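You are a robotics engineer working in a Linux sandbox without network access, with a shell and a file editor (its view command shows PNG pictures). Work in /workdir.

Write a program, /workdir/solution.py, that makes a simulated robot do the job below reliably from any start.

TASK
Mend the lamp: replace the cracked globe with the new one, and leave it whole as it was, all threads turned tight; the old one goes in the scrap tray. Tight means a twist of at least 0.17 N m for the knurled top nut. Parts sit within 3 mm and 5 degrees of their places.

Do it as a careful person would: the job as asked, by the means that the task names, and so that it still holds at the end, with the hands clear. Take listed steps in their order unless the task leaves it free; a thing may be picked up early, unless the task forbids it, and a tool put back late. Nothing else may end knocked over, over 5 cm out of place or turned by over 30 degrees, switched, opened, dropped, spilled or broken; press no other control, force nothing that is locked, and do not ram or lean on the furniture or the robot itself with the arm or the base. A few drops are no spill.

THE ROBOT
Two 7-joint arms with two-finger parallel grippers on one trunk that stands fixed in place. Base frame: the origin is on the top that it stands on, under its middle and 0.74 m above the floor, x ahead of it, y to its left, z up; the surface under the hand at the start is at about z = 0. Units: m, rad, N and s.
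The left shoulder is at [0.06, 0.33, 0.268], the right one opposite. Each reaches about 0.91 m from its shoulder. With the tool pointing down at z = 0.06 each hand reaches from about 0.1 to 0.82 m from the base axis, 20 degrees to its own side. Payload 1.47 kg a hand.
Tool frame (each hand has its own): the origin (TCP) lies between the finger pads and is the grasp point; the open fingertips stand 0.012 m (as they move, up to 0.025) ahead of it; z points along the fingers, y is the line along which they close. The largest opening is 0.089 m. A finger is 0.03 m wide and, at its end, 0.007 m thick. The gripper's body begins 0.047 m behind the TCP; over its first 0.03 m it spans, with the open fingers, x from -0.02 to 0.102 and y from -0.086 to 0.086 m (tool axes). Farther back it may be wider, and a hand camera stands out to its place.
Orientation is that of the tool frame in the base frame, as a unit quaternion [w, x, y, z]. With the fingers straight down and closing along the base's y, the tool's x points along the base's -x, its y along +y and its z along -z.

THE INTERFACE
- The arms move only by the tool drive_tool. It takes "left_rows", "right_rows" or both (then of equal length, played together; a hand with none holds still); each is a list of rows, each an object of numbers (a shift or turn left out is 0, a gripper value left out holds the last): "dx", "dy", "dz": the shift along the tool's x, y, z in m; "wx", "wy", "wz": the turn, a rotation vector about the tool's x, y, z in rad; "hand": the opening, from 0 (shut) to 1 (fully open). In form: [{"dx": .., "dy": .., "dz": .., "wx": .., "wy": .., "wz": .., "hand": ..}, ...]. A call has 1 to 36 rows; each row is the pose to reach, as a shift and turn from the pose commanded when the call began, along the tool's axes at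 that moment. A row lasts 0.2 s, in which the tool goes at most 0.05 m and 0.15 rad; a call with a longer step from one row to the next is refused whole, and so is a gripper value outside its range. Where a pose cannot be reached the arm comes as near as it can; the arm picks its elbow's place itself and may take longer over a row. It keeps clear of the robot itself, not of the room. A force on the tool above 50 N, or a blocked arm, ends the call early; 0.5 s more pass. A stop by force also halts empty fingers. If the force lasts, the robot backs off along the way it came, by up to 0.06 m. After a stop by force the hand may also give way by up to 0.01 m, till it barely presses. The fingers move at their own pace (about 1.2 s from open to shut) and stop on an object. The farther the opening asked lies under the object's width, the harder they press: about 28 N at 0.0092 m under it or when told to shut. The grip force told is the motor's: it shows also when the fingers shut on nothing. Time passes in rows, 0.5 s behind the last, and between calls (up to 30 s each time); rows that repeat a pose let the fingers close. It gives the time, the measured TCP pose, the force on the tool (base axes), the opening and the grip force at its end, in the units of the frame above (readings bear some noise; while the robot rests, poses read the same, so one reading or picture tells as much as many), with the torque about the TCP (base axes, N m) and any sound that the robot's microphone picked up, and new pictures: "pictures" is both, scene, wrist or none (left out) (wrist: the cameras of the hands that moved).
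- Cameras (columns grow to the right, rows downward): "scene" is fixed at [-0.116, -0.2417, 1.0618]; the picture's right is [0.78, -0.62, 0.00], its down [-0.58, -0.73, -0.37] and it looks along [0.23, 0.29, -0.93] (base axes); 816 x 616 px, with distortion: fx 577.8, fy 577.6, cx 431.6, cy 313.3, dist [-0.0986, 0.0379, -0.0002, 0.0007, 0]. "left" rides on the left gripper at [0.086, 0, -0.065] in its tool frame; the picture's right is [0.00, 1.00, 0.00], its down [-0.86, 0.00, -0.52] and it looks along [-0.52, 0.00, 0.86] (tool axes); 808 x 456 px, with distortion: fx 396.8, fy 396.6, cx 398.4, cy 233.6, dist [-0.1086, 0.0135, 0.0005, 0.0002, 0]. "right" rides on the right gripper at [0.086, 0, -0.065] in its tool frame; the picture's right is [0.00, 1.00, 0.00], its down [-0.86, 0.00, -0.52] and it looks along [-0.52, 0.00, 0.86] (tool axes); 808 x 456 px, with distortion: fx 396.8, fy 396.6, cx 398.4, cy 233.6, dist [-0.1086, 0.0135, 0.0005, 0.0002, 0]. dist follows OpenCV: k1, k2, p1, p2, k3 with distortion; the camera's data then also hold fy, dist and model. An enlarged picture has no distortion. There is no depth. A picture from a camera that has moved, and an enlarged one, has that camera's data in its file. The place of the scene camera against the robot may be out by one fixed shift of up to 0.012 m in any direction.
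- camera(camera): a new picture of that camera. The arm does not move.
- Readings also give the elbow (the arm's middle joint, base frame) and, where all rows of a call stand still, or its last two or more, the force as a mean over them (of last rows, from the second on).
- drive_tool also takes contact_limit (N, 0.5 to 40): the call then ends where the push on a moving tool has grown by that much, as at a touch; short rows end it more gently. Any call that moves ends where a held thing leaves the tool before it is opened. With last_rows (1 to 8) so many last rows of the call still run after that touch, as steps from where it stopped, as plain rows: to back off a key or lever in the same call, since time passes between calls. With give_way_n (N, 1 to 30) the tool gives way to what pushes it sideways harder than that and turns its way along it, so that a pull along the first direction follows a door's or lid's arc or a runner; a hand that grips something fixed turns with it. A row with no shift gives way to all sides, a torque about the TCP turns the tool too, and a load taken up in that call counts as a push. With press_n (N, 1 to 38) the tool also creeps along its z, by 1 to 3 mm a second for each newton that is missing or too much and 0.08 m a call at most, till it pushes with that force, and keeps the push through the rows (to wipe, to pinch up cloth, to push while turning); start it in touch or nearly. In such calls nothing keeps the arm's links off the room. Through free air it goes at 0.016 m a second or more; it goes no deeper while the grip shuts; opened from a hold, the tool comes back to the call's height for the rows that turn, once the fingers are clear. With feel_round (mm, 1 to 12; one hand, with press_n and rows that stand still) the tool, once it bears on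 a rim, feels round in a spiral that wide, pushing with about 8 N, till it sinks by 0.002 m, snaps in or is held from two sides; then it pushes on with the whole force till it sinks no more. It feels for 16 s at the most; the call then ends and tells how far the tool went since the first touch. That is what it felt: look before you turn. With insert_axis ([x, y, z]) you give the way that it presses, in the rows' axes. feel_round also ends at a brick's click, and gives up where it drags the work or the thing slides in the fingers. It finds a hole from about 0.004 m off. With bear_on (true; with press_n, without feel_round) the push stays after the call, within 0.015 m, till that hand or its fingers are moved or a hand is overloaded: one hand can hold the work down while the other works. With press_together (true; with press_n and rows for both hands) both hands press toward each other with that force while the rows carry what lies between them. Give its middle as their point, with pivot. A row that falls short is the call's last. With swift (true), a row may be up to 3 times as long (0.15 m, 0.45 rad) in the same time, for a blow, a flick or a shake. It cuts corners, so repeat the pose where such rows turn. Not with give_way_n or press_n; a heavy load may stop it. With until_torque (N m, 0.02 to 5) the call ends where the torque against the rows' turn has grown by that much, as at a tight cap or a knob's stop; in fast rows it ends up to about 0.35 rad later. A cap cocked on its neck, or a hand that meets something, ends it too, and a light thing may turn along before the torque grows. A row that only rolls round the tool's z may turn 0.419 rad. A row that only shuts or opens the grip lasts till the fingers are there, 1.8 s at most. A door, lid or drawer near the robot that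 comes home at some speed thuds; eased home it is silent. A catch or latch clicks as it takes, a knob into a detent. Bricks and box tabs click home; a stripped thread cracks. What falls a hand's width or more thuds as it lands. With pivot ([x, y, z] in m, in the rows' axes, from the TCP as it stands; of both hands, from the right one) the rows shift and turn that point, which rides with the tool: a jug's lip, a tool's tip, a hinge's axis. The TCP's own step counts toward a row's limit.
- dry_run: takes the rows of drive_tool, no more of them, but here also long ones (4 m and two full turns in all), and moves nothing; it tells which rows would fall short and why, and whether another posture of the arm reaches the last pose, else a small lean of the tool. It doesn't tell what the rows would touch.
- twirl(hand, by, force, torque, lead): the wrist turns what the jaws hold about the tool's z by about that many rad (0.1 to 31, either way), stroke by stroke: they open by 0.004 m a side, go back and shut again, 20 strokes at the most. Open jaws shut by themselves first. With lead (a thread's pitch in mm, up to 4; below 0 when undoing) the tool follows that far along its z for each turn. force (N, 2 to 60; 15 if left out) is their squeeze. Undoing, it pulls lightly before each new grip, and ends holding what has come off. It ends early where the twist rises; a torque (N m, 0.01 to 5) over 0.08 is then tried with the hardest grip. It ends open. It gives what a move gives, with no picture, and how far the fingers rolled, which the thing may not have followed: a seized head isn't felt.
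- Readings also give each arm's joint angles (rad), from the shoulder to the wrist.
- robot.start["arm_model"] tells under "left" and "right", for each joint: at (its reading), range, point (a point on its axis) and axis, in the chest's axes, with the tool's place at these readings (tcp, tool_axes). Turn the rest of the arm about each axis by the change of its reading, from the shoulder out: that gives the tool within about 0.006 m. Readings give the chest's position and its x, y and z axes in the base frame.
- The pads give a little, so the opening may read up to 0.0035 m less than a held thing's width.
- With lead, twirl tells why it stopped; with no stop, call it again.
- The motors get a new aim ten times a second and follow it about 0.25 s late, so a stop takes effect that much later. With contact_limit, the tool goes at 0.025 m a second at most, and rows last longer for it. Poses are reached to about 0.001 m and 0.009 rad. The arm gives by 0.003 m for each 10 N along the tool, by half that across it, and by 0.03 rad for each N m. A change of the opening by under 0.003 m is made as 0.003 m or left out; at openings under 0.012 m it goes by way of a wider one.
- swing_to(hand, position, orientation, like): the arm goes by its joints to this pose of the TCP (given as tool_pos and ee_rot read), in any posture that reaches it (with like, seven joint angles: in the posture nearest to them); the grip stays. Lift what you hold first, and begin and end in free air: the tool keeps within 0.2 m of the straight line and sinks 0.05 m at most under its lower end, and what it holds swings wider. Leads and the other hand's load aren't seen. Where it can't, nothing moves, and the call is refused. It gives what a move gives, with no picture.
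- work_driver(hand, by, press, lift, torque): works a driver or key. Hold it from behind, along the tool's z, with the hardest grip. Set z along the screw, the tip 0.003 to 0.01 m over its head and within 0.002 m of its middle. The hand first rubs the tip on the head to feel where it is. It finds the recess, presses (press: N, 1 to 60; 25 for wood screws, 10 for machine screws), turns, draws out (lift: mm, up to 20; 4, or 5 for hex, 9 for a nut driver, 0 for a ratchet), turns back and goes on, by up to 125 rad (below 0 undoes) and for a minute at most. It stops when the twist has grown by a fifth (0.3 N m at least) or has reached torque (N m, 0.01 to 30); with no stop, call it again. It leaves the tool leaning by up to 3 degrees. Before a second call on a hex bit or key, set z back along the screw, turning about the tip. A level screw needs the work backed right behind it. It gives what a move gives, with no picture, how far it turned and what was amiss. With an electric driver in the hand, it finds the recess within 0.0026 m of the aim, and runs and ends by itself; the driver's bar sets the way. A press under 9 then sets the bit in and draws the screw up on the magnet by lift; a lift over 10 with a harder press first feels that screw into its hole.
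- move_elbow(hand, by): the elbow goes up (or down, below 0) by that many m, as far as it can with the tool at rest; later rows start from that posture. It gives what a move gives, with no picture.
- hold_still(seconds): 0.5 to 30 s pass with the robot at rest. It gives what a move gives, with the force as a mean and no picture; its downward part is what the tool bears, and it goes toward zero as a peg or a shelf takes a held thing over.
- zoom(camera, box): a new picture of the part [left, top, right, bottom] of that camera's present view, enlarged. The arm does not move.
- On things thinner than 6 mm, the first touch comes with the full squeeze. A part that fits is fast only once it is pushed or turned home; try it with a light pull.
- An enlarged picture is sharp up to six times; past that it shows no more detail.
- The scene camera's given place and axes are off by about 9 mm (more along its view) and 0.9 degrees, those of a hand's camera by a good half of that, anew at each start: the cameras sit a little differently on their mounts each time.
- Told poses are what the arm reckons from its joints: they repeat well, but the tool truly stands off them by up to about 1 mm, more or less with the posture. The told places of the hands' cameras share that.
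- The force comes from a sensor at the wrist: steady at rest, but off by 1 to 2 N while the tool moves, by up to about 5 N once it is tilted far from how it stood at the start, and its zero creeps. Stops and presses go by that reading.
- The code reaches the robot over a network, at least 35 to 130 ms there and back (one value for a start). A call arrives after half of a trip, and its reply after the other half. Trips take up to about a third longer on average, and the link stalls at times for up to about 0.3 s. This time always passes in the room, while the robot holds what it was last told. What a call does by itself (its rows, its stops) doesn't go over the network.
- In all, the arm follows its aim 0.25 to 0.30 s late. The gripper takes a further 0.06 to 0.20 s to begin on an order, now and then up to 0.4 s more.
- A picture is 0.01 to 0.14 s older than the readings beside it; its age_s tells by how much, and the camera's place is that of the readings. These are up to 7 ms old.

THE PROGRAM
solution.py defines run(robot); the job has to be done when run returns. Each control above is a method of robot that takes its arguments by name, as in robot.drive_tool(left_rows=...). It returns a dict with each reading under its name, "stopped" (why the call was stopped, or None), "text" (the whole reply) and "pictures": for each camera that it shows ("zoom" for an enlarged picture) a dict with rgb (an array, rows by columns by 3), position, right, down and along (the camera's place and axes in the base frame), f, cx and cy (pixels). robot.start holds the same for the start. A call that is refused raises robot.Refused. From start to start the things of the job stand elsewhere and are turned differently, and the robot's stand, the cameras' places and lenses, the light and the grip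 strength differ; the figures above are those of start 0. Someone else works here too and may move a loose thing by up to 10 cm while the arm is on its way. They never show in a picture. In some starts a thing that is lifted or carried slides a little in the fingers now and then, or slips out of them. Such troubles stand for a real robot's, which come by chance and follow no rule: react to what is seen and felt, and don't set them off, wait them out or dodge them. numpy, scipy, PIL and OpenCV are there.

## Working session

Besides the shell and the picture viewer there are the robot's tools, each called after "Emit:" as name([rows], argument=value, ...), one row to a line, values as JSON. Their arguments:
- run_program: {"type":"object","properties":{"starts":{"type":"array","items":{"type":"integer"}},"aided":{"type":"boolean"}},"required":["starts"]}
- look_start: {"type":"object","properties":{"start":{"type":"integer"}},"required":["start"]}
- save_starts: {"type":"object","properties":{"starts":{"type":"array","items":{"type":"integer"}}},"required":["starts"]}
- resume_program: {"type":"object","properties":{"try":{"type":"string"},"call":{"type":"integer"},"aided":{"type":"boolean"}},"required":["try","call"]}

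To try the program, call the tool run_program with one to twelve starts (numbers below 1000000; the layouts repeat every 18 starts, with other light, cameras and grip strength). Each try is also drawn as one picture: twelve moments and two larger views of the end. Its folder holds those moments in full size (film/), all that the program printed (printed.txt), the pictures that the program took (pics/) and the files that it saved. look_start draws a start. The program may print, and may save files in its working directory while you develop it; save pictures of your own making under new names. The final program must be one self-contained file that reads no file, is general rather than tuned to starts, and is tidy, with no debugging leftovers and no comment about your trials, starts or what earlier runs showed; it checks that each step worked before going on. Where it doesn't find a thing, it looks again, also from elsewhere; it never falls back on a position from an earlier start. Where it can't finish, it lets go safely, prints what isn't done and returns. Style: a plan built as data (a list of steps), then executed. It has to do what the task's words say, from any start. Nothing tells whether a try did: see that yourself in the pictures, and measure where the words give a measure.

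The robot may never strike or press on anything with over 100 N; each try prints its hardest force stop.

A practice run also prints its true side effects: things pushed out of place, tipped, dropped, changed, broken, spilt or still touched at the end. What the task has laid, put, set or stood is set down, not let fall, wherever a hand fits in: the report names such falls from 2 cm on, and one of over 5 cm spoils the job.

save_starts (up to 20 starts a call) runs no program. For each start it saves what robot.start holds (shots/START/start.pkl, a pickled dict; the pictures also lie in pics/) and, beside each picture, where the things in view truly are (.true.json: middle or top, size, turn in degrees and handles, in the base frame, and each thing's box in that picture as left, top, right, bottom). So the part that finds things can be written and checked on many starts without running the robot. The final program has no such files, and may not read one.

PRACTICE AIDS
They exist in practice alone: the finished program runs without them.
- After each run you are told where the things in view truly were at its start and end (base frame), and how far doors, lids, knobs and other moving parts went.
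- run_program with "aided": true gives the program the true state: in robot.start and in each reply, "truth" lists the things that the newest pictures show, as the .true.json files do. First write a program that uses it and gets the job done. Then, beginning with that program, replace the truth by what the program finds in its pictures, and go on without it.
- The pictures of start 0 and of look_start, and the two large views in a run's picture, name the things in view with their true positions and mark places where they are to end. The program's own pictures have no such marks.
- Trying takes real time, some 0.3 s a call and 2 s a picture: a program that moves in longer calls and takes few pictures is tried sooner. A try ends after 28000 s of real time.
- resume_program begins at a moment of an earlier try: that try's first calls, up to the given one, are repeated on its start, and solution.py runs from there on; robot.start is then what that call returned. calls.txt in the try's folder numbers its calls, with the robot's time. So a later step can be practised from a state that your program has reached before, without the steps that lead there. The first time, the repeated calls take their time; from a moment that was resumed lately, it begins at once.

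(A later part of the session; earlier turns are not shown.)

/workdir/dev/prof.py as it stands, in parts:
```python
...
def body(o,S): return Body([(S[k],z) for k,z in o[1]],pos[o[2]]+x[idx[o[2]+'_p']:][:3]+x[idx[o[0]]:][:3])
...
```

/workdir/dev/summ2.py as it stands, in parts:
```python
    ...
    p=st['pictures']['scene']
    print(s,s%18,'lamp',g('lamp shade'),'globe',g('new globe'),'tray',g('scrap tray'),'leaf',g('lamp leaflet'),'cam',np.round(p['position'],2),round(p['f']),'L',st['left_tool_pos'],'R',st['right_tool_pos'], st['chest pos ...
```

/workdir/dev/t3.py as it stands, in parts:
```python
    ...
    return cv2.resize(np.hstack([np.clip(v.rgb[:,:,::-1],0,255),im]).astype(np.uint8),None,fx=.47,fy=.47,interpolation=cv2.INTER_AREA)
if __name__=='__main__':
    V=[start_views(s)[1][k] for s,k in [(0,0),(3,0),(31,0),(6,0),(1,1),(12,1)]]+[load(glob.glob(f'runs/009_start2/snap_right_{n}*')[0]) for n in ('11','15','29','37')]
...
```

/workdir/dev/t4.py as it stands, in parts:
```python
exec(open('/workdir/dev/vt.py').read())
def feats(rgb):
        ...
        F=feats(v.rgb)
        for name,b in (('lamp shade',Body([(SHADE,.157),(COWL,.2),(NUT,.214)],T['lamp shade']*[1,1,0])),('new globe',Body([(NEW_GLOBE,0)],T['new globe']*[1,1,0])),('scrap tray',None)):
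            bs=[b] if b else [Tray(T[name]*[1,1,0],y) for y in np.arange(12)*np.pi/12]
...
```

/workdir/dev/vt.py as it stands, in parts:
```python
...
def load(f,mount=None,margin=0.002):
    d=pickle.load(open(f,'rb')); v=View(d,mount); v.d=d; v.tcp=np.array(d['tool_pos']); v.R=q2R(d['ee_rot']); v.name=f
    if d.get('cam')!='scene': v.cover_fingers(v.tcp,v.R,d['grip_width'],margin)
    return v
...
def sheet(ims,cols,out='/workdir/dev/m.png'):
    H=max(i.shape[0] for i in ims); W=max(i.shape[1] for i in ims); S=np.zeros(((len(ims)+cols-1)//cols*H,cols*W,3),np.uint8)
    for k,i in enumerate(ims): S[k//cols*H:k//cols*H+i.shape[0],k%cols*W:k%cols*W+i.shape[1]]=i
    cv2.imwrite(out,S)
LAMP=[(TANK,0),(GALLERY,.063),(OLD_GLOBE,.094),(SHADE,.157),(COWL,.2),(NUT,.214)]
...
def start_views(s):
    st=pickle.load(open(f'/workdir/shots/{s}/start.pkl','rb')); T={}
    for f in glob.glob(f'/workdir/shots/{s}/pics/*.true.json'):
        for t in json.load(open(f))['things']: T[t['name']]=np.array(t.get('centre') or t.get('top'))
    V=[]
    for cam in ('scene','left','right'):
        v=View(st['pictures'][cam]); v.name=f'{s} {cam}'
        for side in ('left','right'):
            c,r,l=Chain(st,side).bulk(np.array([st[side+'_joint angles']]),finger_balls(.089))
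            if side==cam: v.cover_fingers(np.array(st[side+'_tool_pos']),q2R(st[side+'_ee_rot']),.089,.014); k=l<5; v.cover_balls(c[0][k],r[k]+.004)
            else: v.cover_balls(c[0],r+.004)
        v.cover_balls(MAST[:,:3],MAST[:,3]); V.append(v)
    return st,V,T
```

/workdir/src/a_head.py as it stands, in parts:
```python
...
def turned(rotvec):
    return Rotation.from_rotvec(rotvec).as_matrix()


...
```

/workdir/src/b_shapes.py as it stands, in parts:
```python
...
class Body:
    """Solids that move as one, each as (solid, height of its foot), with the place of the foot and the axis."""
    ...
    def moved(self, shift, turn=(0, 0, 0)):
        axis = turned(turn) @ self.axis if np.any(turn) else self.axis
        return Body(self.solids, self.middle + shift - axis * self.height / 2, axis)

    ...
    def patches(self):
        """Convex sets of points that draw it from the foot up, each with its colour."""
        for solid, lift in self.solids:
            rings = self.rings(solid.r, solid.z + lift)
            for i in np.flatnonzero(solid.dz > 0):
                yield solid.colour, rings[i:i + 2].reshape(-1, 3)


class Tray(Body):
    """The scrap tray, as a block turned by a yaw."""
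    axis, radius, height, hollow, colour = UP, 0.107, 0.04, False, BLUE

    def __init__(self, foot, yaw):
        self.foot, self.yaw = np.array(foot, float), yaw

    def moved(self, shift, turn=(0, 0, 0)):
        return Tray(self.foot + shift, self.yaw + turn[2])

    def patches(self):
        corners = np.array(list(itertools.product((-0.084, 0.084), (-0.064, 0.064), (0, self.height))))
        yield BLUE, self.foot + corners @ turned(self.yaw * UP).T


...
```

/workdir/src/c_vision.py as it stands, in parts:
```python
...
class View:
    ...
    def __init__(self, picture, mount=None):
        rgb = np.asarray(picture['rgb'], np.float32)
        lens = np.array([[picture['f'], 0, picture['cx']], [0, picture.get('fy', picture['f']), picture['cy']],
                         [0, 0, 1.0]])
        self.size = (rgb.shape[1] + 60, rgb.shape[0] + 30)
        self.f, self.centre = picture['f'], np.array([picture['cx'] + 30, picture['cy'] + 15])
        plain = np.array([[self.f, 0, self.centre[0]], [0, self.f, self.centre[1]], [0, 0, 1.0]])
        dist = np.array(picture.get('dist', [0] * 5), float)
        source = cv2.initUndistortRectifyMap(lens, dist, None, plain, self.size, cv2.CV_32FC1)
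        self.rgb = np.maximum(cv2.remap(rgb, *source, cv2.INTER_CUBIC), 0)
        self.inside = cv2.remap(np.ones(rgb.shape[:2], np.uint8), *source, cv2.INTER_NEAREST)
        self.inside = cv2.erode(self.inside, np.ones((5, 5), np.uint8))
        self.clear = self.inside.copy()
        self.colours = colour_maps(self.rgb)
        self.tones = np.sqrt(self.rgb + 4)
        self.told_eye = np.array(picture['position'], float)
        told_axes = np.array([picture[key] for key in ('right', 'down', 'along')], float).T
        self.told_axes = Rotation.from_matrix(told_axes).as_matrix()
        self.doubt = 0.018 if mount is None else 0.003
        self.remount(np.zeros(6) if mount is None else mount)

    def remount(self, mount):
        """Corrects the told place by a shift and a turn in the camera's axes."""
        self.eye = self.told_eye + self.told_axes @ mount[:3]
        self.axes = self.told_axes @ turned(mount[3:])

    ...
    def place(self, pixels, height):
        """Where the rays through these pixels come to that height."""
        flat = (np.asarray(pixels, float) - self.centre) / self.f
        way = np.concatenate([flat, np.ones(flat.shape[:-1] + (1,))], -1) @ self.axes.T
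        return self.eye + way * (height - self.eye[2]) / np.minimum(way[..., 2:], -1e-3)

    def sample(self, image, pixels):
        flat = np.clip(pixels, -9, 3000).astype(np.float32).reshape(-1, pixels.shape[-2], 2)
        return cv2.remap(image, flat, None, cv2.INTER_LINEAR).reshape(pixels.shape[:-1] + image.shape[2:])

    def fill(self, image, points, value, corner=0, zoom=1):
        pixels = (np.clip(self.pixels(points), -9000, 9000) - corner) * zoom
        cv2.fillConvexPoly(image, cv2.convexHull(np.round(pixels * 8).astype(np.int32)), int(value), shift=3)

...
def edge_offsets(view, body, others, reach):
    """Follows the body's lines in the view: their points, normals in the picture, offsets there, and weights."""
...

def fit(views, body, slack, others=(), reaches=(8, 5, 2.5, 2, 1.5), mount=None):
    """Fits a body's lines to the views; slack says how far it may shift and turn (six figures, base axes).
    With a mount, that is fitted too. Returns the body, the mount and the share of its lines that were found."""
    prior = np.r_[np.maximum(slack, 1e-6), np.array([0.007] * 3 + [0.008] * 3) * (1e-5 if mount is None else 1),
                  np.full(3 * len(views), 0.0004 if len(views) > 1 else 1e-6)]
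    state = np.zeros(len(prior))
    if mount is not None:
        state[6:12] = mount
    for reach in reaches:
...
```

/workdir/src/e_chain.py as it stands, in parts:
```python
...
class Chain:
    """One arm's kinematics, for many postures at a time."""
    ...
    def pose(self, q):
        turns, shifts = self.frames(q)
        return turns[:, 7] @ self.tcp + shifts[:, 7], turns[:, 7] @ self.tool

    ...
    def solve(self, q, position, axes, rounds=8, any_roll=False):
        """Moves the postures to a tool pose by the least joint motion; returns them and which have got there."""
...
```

```bash
cd /workdir && python3 - <<'E'
s=open('src/c_vision.py').read()
old=s[s.index('def fit('):]
new='''def fit(views, body, slack, others=(), reaches=(8, 5, 2.5, 2, 1.5), mount=None, axes=np.eye(3)):
    """Fits a body's lines to the views; slack says how far it may shift along and turn about the axes.
    With a mount, that is fitted too. Returns the body, the mount and the share of its lines that were found."""
    prior = np.r_[np.maximum(slack, 1e-6), np.array([0.007] * 3 + [0.008] * 3) * (1e-5 if mount is None else 1),
                  np.full(3 * len(views), 0.0004 if len(views) > 1 else 1e-6)]
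    state = np.zeros(len(prior))
    if mount is not None:
        state[6:12] = mount
    for reach in reaches:
        rows, offsets, weights = [], [], []
        for k, view in enumerate(views):
            if mount is not None:
                view.remount(state[6:12])
            posed = body.moved(axes @ (state[:3] + state[12 + 3 * k:15 + 3 * k]), axes @ state[3:6])
            points, normal, offset, weight = edge_offsets(view, posed, list(others), reach)
            local = (points - view.eye) @ view.axes
            pull = view.f / local[:, 2:] * np.c_[normal, -np.sum(normal * local[:, :2], 1) / local[:, 2]]
            row = np.zeros((len(points), len(prior)))
            row[:, :3] = row[:, 12 + 3 * k:15 + 3 * k] = pull @ view.axes.T @ axes
            row[:, 3:6] = np.cross((points - posed.middle) @ axes, row[:, :3])
            row[:, 6:9], row[:, 9:12] = -pull, np.cross(pull, local)
            rows.append(row), offsets.append(offset), weights.append(weight)
        rows, offsets, weights = (np.concatenate(x) for x in (rows, offsets, weights))
        change = np.zeros(len(prior))
        for scale in np.array([1.0, 0.6, 0.4, 0.3, 0.3]) * reach:
            trust = weights / (1 + ((offsets - rows @ change) / scale) ** 2) ** 2 / (1.5 + scale) ** 2
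            change = np.linalg.solve(rows.T * trust @ rows + np.diag(prior ** -2.0),
                                     rows.T * trust @ offsets - state / prior ** 2)
        state += change
    found = np.sum((weights > 0.3) & (abs(offsets - rows @ change) < 1.0)) / max(len(offsets), 25)
    return body.moved(axes @ state[:3], axes @ state[3:6]), state[6:12], found
'''
s=s.replace(old,new).replace("self.doubt = 0.018 if mount is None else 0.003","self.doubt = 0.02 if mount is None else 0.003")
open('src/c_vision.py','w').write(s)
E
cat > src/f_room.py <<'E'

# ---------------------------------------------------------------- the room

CELL = 0.015
GRID = np.stack(np.meshgrid(*(np.arange(low, high, CELL) for low, high in ((-0.7, 1.1), (-1.2, 1.2), (0, 0.31))),
                            indexing='ij'), -1)


def field_at(field, points):
    index = np.moveaxis(points[..., :field.ndim] - GRID[0, 0, 0, :field.ndim], -1, 0) / CELL
    return ndimage.map_coordinates(field, index, order=1, mode='nearest')


def hull_of(points):
    """The cells of the ground that lie in the convex hull of the points."""
    cells = np.zeros(GRID.shape[:2], np.uint8)
    index = np.round((points[:, :2] - GRID[0, 0, 0, :2]) / CELL).astype(np.int32)
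    return cv2.fillConvexPoly(cells, cv2.convexHull(index[:, ::-1].copy()), 1) > 0 if len(index) else cells > 0


def back_board(views, inner):
    """The line of the red board at the back of the bench, as (normal, offset), if it shows."""
    points = np.vstack([view.place(np.argwhere(view.colours[RED] * view.clear > 0.7)[::9, ::-1], 0.03)
                        for view in views])[:, :2]
    points, best = points[np.linalg.norm(points, axis=1) < 1.5], (0, None)
    for angle in np.arange(0, 2 * np.pi, 0.025):
        normal = np.array([np.cos(angle), np.sin(angle)])
        across, along = points @ normal, points @ [normal[1], -normal[0]]
        counts = np.histogram2d(across, along, [np.arange(0, 1.3, 0.02), np.arange(-1.5, 1.5, 0.04)])[0]
        offsets = np.arange(len(counts)) * 0.02 + 0.01
        spread = ndimage.gaussian_filter1d(np.minimum(counts, 3), 1.0, axis=0).sum(1)
        spread *= offsets > np.max(inner[:, :2] @ normal) + 0.08
        if spread.max() > max(best[0], 10):
            best = spread.max(), (normal, offsets[spread.argmax()])
    return best[1]


class Room:
    """What the pictures tell of the space over the bench: a ray that ends on wood has met nothing on its way."""

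    def __init__(self, views, things, bases, trusted):
        free, barred = np.zeros((2,) + GRID.shape[:3], bool)
        for view in views:
            wood = (view.colours[WOOD] > 0.5).astype(np.uint8)
            wood = cv2.morphologyEx(wood, cv2.MORPH_CLOSE, np.ones((7, 7), np.uint8)) * view.clear
            unknown = np.ones_like(wood)
            for thing in things:
                for _, points in thing.patches():
                    view.fill(unknown, points, 0)
            pixels, depth = view.pixels(GRID), view.depth(GRID)
            doubt = np.where(depth > 0.05, view.doubt * view.f / np.maximum(depth, 0.05), np.inf)
            inward = [view.sample(cv2.distanceTransform(mask, cv2.DIST_L2, 3), pixels)
                      for mask in (wood, view.clear - wood, unknown)]
            free |= inward[0] > 0.4 * doubt
            barred |= (inward[1] > 2) & (inward[2] > 1.5 * doubt)
        feet = np.array([thing.foot for thing in things] + bases)
        self.board = back_board(views, feet)
        self.beyond = ndimage.distance_transform_edt(~hull_of(np.vstack([trusted, feet]))) * CELL
        bare = ndimage.binary_opening(free[..., 0], np.ones((3, 3)))
        if self.board:
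            bare &= GRID[:, :, 0, :2] @ self.board[0] < self.board[1]
        self.bare = ndimage.distance_transform_edt(bare) * CELL - CELL / 2
        bench = hull_of(np.vstack([GRID[self.bare > 0.04][:, 0], feet]))
        standing = np.logical_and.accumulate(~free, axis=2) & barred & bench[..., None]
        clutter = ndimage.binary_opening(standing | (barred & ~free & bench[..., None]), np.ones((2, 2, 2)))
        self.clutter = (ndimage.distance_transform_edt(~clutter) - ndimage.distance_transform_edt(clutter)) * CELL \
            if clutter.any() else np.ones(clutter.shape)

    def gaps(self, centres):
        """How far these points are from the clutter, from the fence, and from the end of the trusted ground."""
        clutter = field_at(self.clutter, centres) + np.maximum(centres[..., 2] - GRID[0, 0, -1, 2], 0)
        fence = self.board[1] + 0.02 - centres[..., :2] @ self.board[0] if self.board else np.ones(clutter.shape)
        return clutter, fence, 0.14 - field_at(self.beyond, centres)
E
sed -i 's/\[a-e\]_/[a-g]_/' dev/vt.py
cat > dev/t6.py <<'E'
exec(open('/workdir/dev/vt.py').read())
def truth(s):
    T={}
    for k in (s%18,s%18+18):
        for f in glob.glob(f'/workdir/shots/{k}/pics/*.true.json'):
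            for t in json.load(open(f))['things']:
                if 'centre' in t: T[t['name']]=t
    return T
def world(s):
    st,V,_=start_views(s); T=truth(s); f=lambda n: np.r_[T[n]['centre'][:2],0]
    things={'lamp':Body(LAMP,f('lamp shade')),'new globe':Body([(NEW_GLOBE,0)],f('new globe')),'tray':Tray(f('scrap tray'),np.radians(T['scrap tray']['yaw']))}
    ch={k:Chain(st,k) for k in ('left','right')}
    tr=np.vstack([ch[k].pose(np.array([st[k+'_joint angles']]))[0] for k in ch])
    return st,V,T,things,ch,Room(V,list(things.values()),[c.base for c in ch.values()],tr)
def topview(room,T,things,S=3):
    h=(room.clutter<0)*GRID[...,2]; h=h.max(2)
    im=np.zeros(h.shape+(3,),np.uint8); im[room.bare>0]=(40,90,130); im[h>0]=np.stack([h[h>0]*600+60]*3,-1)
    im[(room.beyond>0.125)&(room.beyond<0.145)]=(0,200,200)
    im=cv2.resize(im,None,fx=S,fy=S,interpolation=0)
    P=lambda p: tuple(int(x) for x in ((np.array(p)[:2]-GRID[0,0,0,:2])/CELL*S+S/2)[::-1])
    for b in things.values(): cv2.circle(im,P(b.foot),int(b.radius/CELL*S),(0,255,0),1)
    for b in ([.06,.33],[.06,-.33],[0,0]): cv2.circle(im,P(b),int(.057/CELL*S),(255,0,0),1)
    if 'lamp leaflet' in T:
        t=T['lamp leaflet']; R=turned(np.radians(t['yaw'])*UP)
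        cv2.polylines(im,[np.array([P(np.array(t['centre'])+R@[a*.21,b*.0965,0]) for a,b in((-1,-1),(1,-1),(1,1),(-1,1))])],True,(255,0,255),1)
    t=T['lamp shade']; R=turned(np.radians(t['yaw'])*UP); c=np.array(t['centre'])
    if room.board:
        n,o=room.board; d=np.array([n[1],-n[0]]); cv2.line(im,P(n*o+2*d),P(n*o-2*d),(0,0,255),1)
    return im,P
if __name__=='__main__':
    ims=[]
    for s in map(int,sys.argv[1:]):
        t=time.time(); st,V,T,things,ch,room=world(s)
        L=things['lamp'].foot[:2]
        print(s,round(time.time()-t,1),None if not room.board else (round(np.degrees(np.arctan2(*room.board[0][::-1]))),round(room.board[1]-room.board[0]@L,3)),T['lamp shade']['yaw'])
        im,P=topview(room,T,things); cv2.putText(im,str(s),(5,20),0,.7,(255,255,255),2); ims.append(im)
    sheet(ims,4)
E
python3 dev/t6.py 0 1 2 3 4 5 7 9 12 13 14 17
```

```text
Traceback (most recent call last):
  File "/workdir/dev/t6.py", line 33, in <module>
    t=time.time(); st,V,T,things,ch,room=world(s)
                                         ~~~~~^^^
  File "/workdir/dev/t6.py", line 11, in world
    things={'lamp':Body(LAMP,f('lamp shade')),'new globe':Body([(NEW_GLOBE,0)],f('new globe')),'tray':Tray(f('scrap tray'),np.radians(T['scrap tray']['yaw']))}
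                                                                                                           ~^^^^^^^^^^^^^^
  File "/workdir/dev/t6.py", line 10, in <lambda>
    st,V,_=start_views(s); T=truth(s); f=lambda n: np.r_[T[n]['centre'][:2],0]
                                                         ~^^^
KeyError: 'scrap tray'
```

View /workdir/dev/m.png

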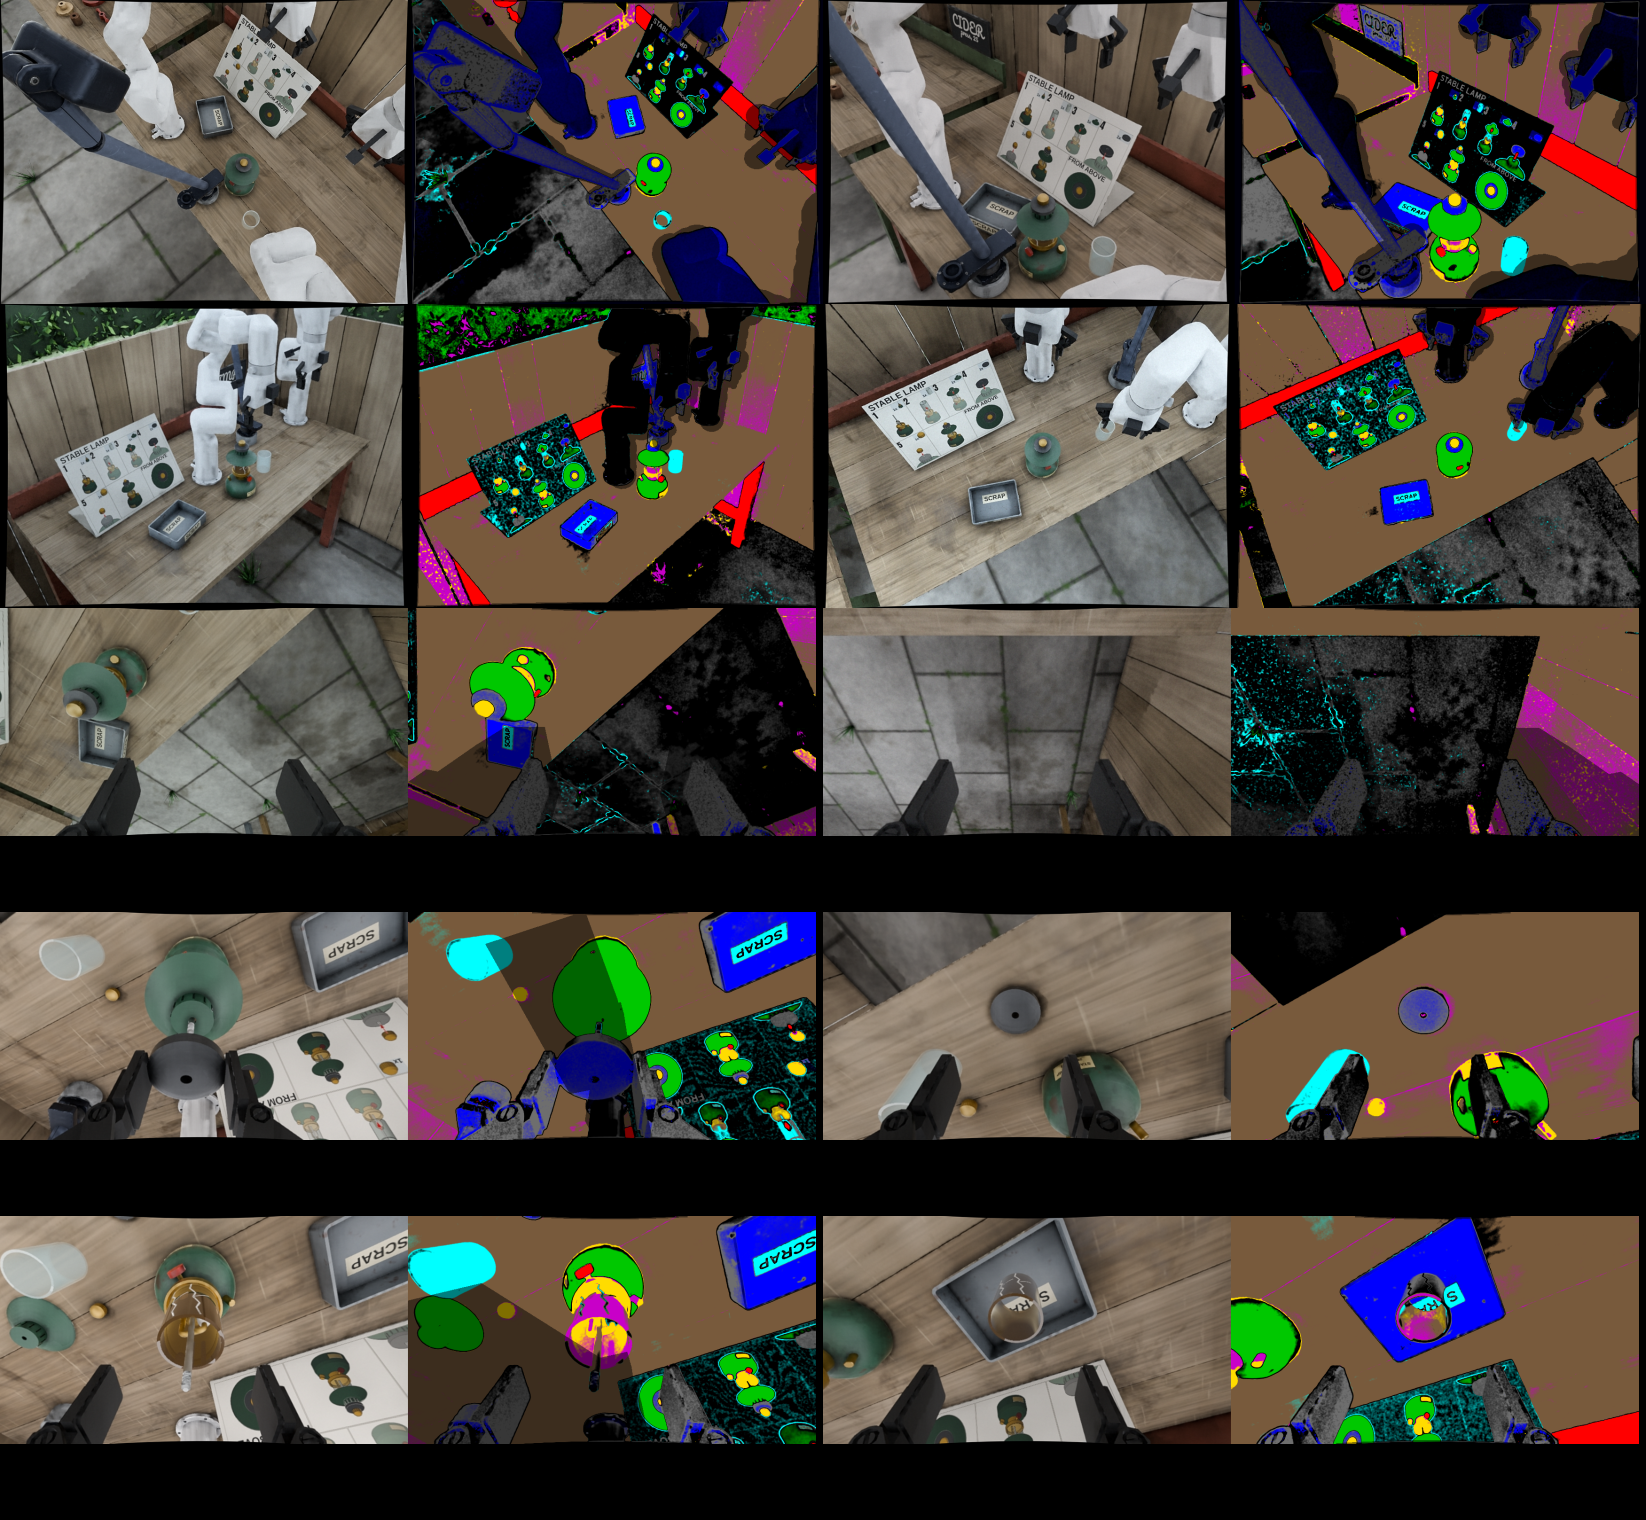

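```bash
cd /workdir && sed -i "s/if 'centre' in t: T\[t\['name'\]\]=t/t.setdefault('centre',t.get('top')); T[t['name']]=t/" dev/t6.py && python3 dev/t6.py 0 1 2 3 4 5 7 9 12 13 14 17
```

```text
0 0.4 (0, np.float64(0.54)) -90.0
1 0.5 (-135, np.float64(0.501)) 135.0
2 0.4 (-132, np.float64(0.538)) 135.0
3 0.4 (-2, np.float64(0.518)) -90.0
4 0.4 (-138, np.float64(0.563)) 135.0
5 0.4 (0, np.float64(0.52)) -90.0
7 0.4 (-137, np.float64(0.512)) 135.0
9 0.4 (-13, np.float64(0.231)) 90.0
12 0.4 (-159, np.float64(0.348)) 90.0
13 0.4 (-180, np.float64(0.527)) 90.0
14 0.4 (-135, np.float64(0.541)) 135.0
17 0.4 (0, np.float64(0.54)) -90.0
```

View /workdir/dev/m.png

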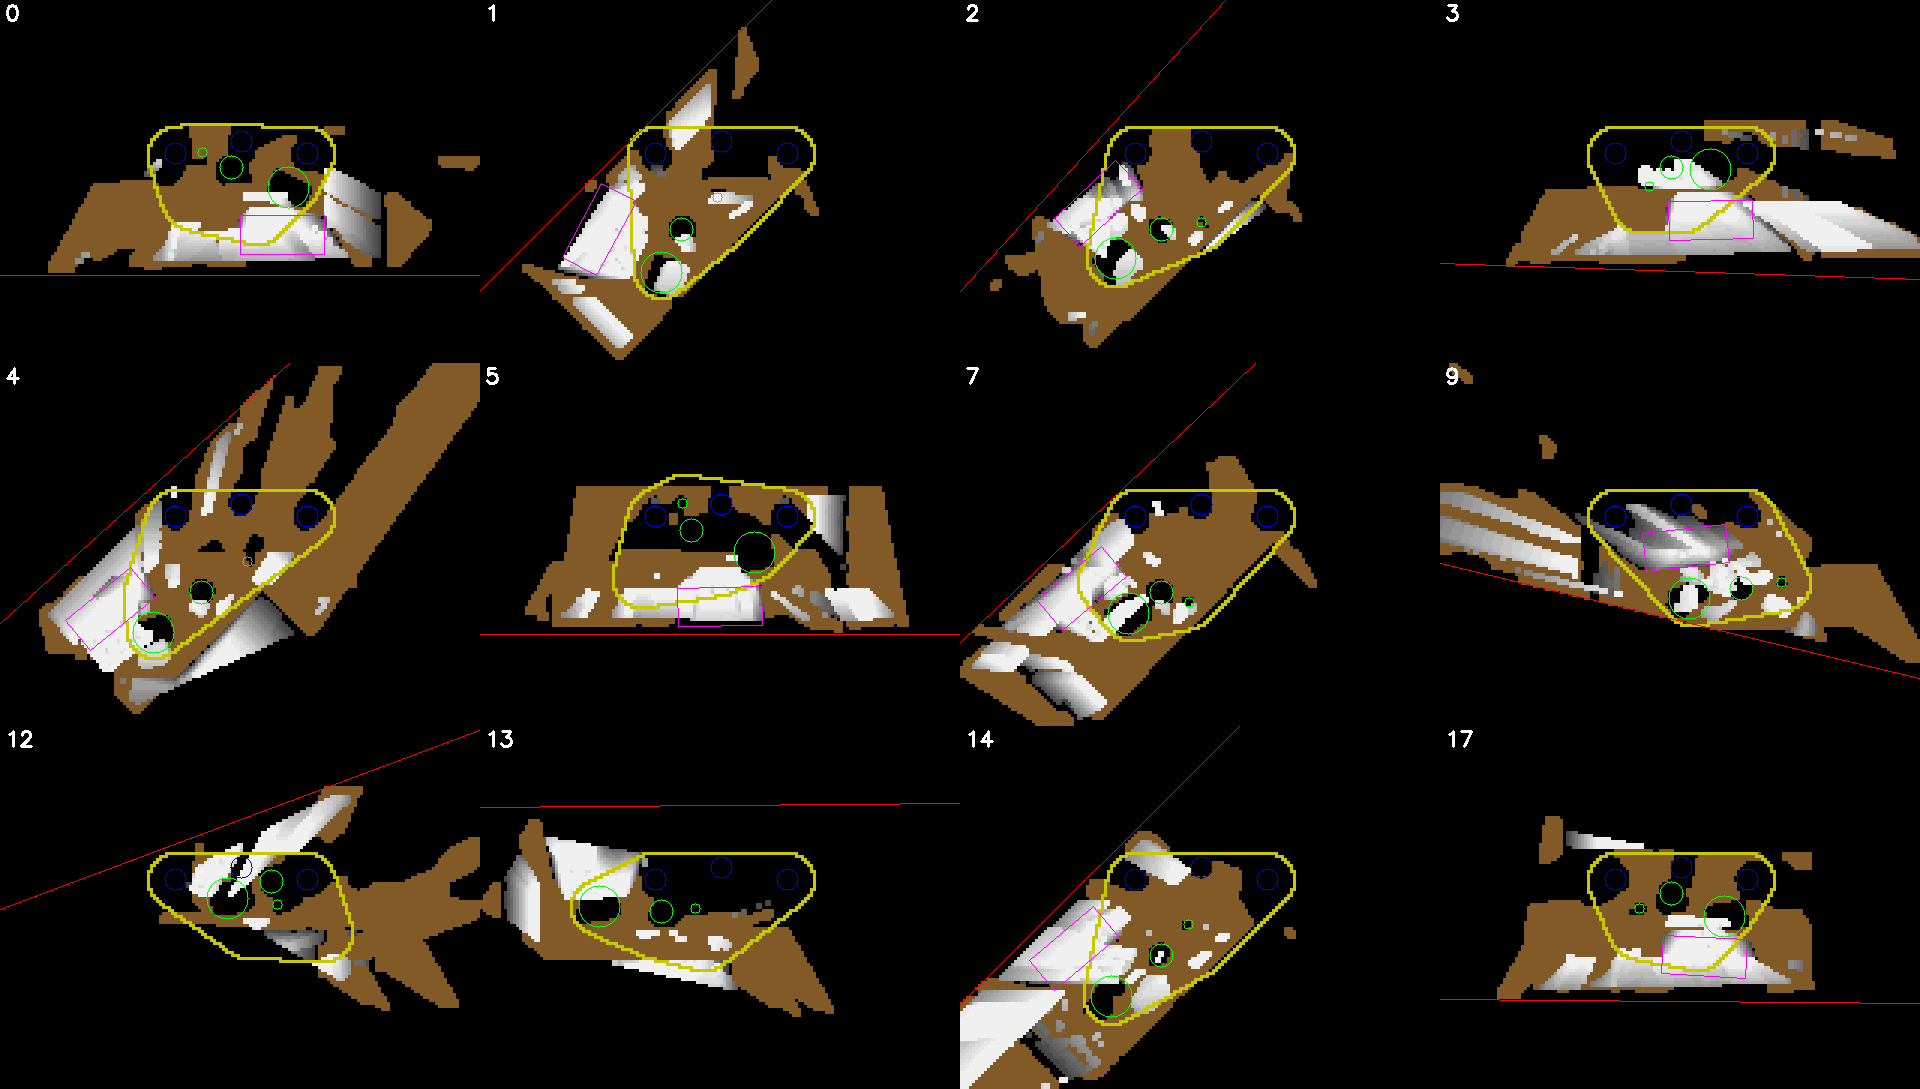

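```bash
cd /workdir && cat > src/f_room.py <<'E'

# ---------------------------------------------------------------- the room

CELL = 0.015
GRID = np.stack(np.meshgrid(*(np.arange(low, high, CELL) for low, high in ((-0.7, 1.1), (-1.2, 1.2), (0, 0.31))),
                            indexing='ij'), -1)


def field_at(field, points):
    index = np.moveaxis(points[..., :field.ndim] - GRID[0, 0, 0, :field.ndim], -1, 0) / CELL
    return ndimage.map_coordinates(field, index, order=1, mode='nearest')


def hull_of(points):
    """The cells of the ground that lie in the convex hull of the points."""
    index = np.round((points[:, 1::-1] - GRID[0, 0, 0, 1::-1]) / CELL).astype(np.int32)
    return cv2.fillConvexPoly(np.zeros(GRID.shape[:2], np.uint8), cv2.convexHull(index), 1) > 0


class Room:
    """What the pictures tell of the space over the bench: a ray that ends on wood has met nothing on its way.
    Walls are of wood too, so the ground is trusted only near places where the robot or a thing was seen to be."""

    def __init__(self, views, things, trusted):
        free, barred = np.zeros((2,) + GRID.shape[:3], bool)
        for view in views:
            wood = (view.colours[WOOD] > 0.5).astype(np.uint8)
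            wood = cv2.morphologyEx(wood, cv2.MORPH_CLOSE, np.ones((7, 7), np.uint8)) * view.clear
            unknown = np.ones_like(wood)
            for thing in things:
                for _, points in thing.patches():
                    view.fill(unknown, points, 0)
            pixels, depth = view.pixels(GRID), view.depth(GRID)
            doubt = np.where(depth > 0.05, view.doubt * view.f / np.maximum(depth, 0.05), np.inf)
            inward = [view.sample(cv2.distanceTransform(mask, cv2.DIST_L2, 3), pixels)
                      for mask in (wood, view.clear - wood, unknown)]
            free |= inward[0] > 0.4 * doubt
            barred |= (inward[1] > 2) & (inward[2] > 1.5 * doubt)
        trusted = np.vstack([trusted] + [thing.foot for thing in things])
        self.beyond = ndimage.distance_transform_edt(~hull_of(trusted)) * CELL
        self.bare = ndimage.distance_transform_edt(free[..., 0]) * CELL - CELL / 2
        bench = hull_of(np.vstack([GRID[self.bare > 0.04][:, 0], trusted]))
        clutter = barred & ~free
        clutter &= ndimage.binary_opening(clutter[..., 0] & bench, np.ones((3, 3)))[..., None]
        clutter[0, 0, 0] = True
        self.clutter = (ndimage.distance_transform_edt(~clutter) - ndimage.distance_transform_edt(clutter)) * CELL

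    def gaps(self, points):
        """How far these points are from the clutter, and from the end of the trusted ground."""
        clutter = field_at(self.clutter, points) + np.maximum(points[..., 2] - GRID[0, 0, -1, 2], 0)
        return clutter, 0.16 - field_at(self.beyond, points)
E
python3 - <<'E'
s=open('/workdir/dev/t6.py').read()
s=s.replace("Room(V,list(things.values()),[c.base for c in ch.values()],tr)","Room(V,list(things.values()),np.vstack([tr]+[c.base for c in ch.values()]))")
s=s.replace("""    if room.board:
        n,o=room.board; d=np.array([n[1],-n[0]]); cv2.line(im,P(n*o+2*d),P(n*o-2*d),(0,0,255),1)
""","""    cv2.line(im,P(c+R@[-2,.53,0]),P(c+R@[2,.53,0]),(0,0,255),1); cv2.line(im,P(c+R@[.78,-2,0]),P(c+R@[.78,2,0]),(0,0,255),1)
""")
s=s.replace("        print(s,round","        #print(s,round")
open('/workdir/dev/t6.py','w').write(s)
E
python3 dev/t6.py 0 1 2 3 4 5 7 9 12 13 14 17
```

```text
(no output)
```

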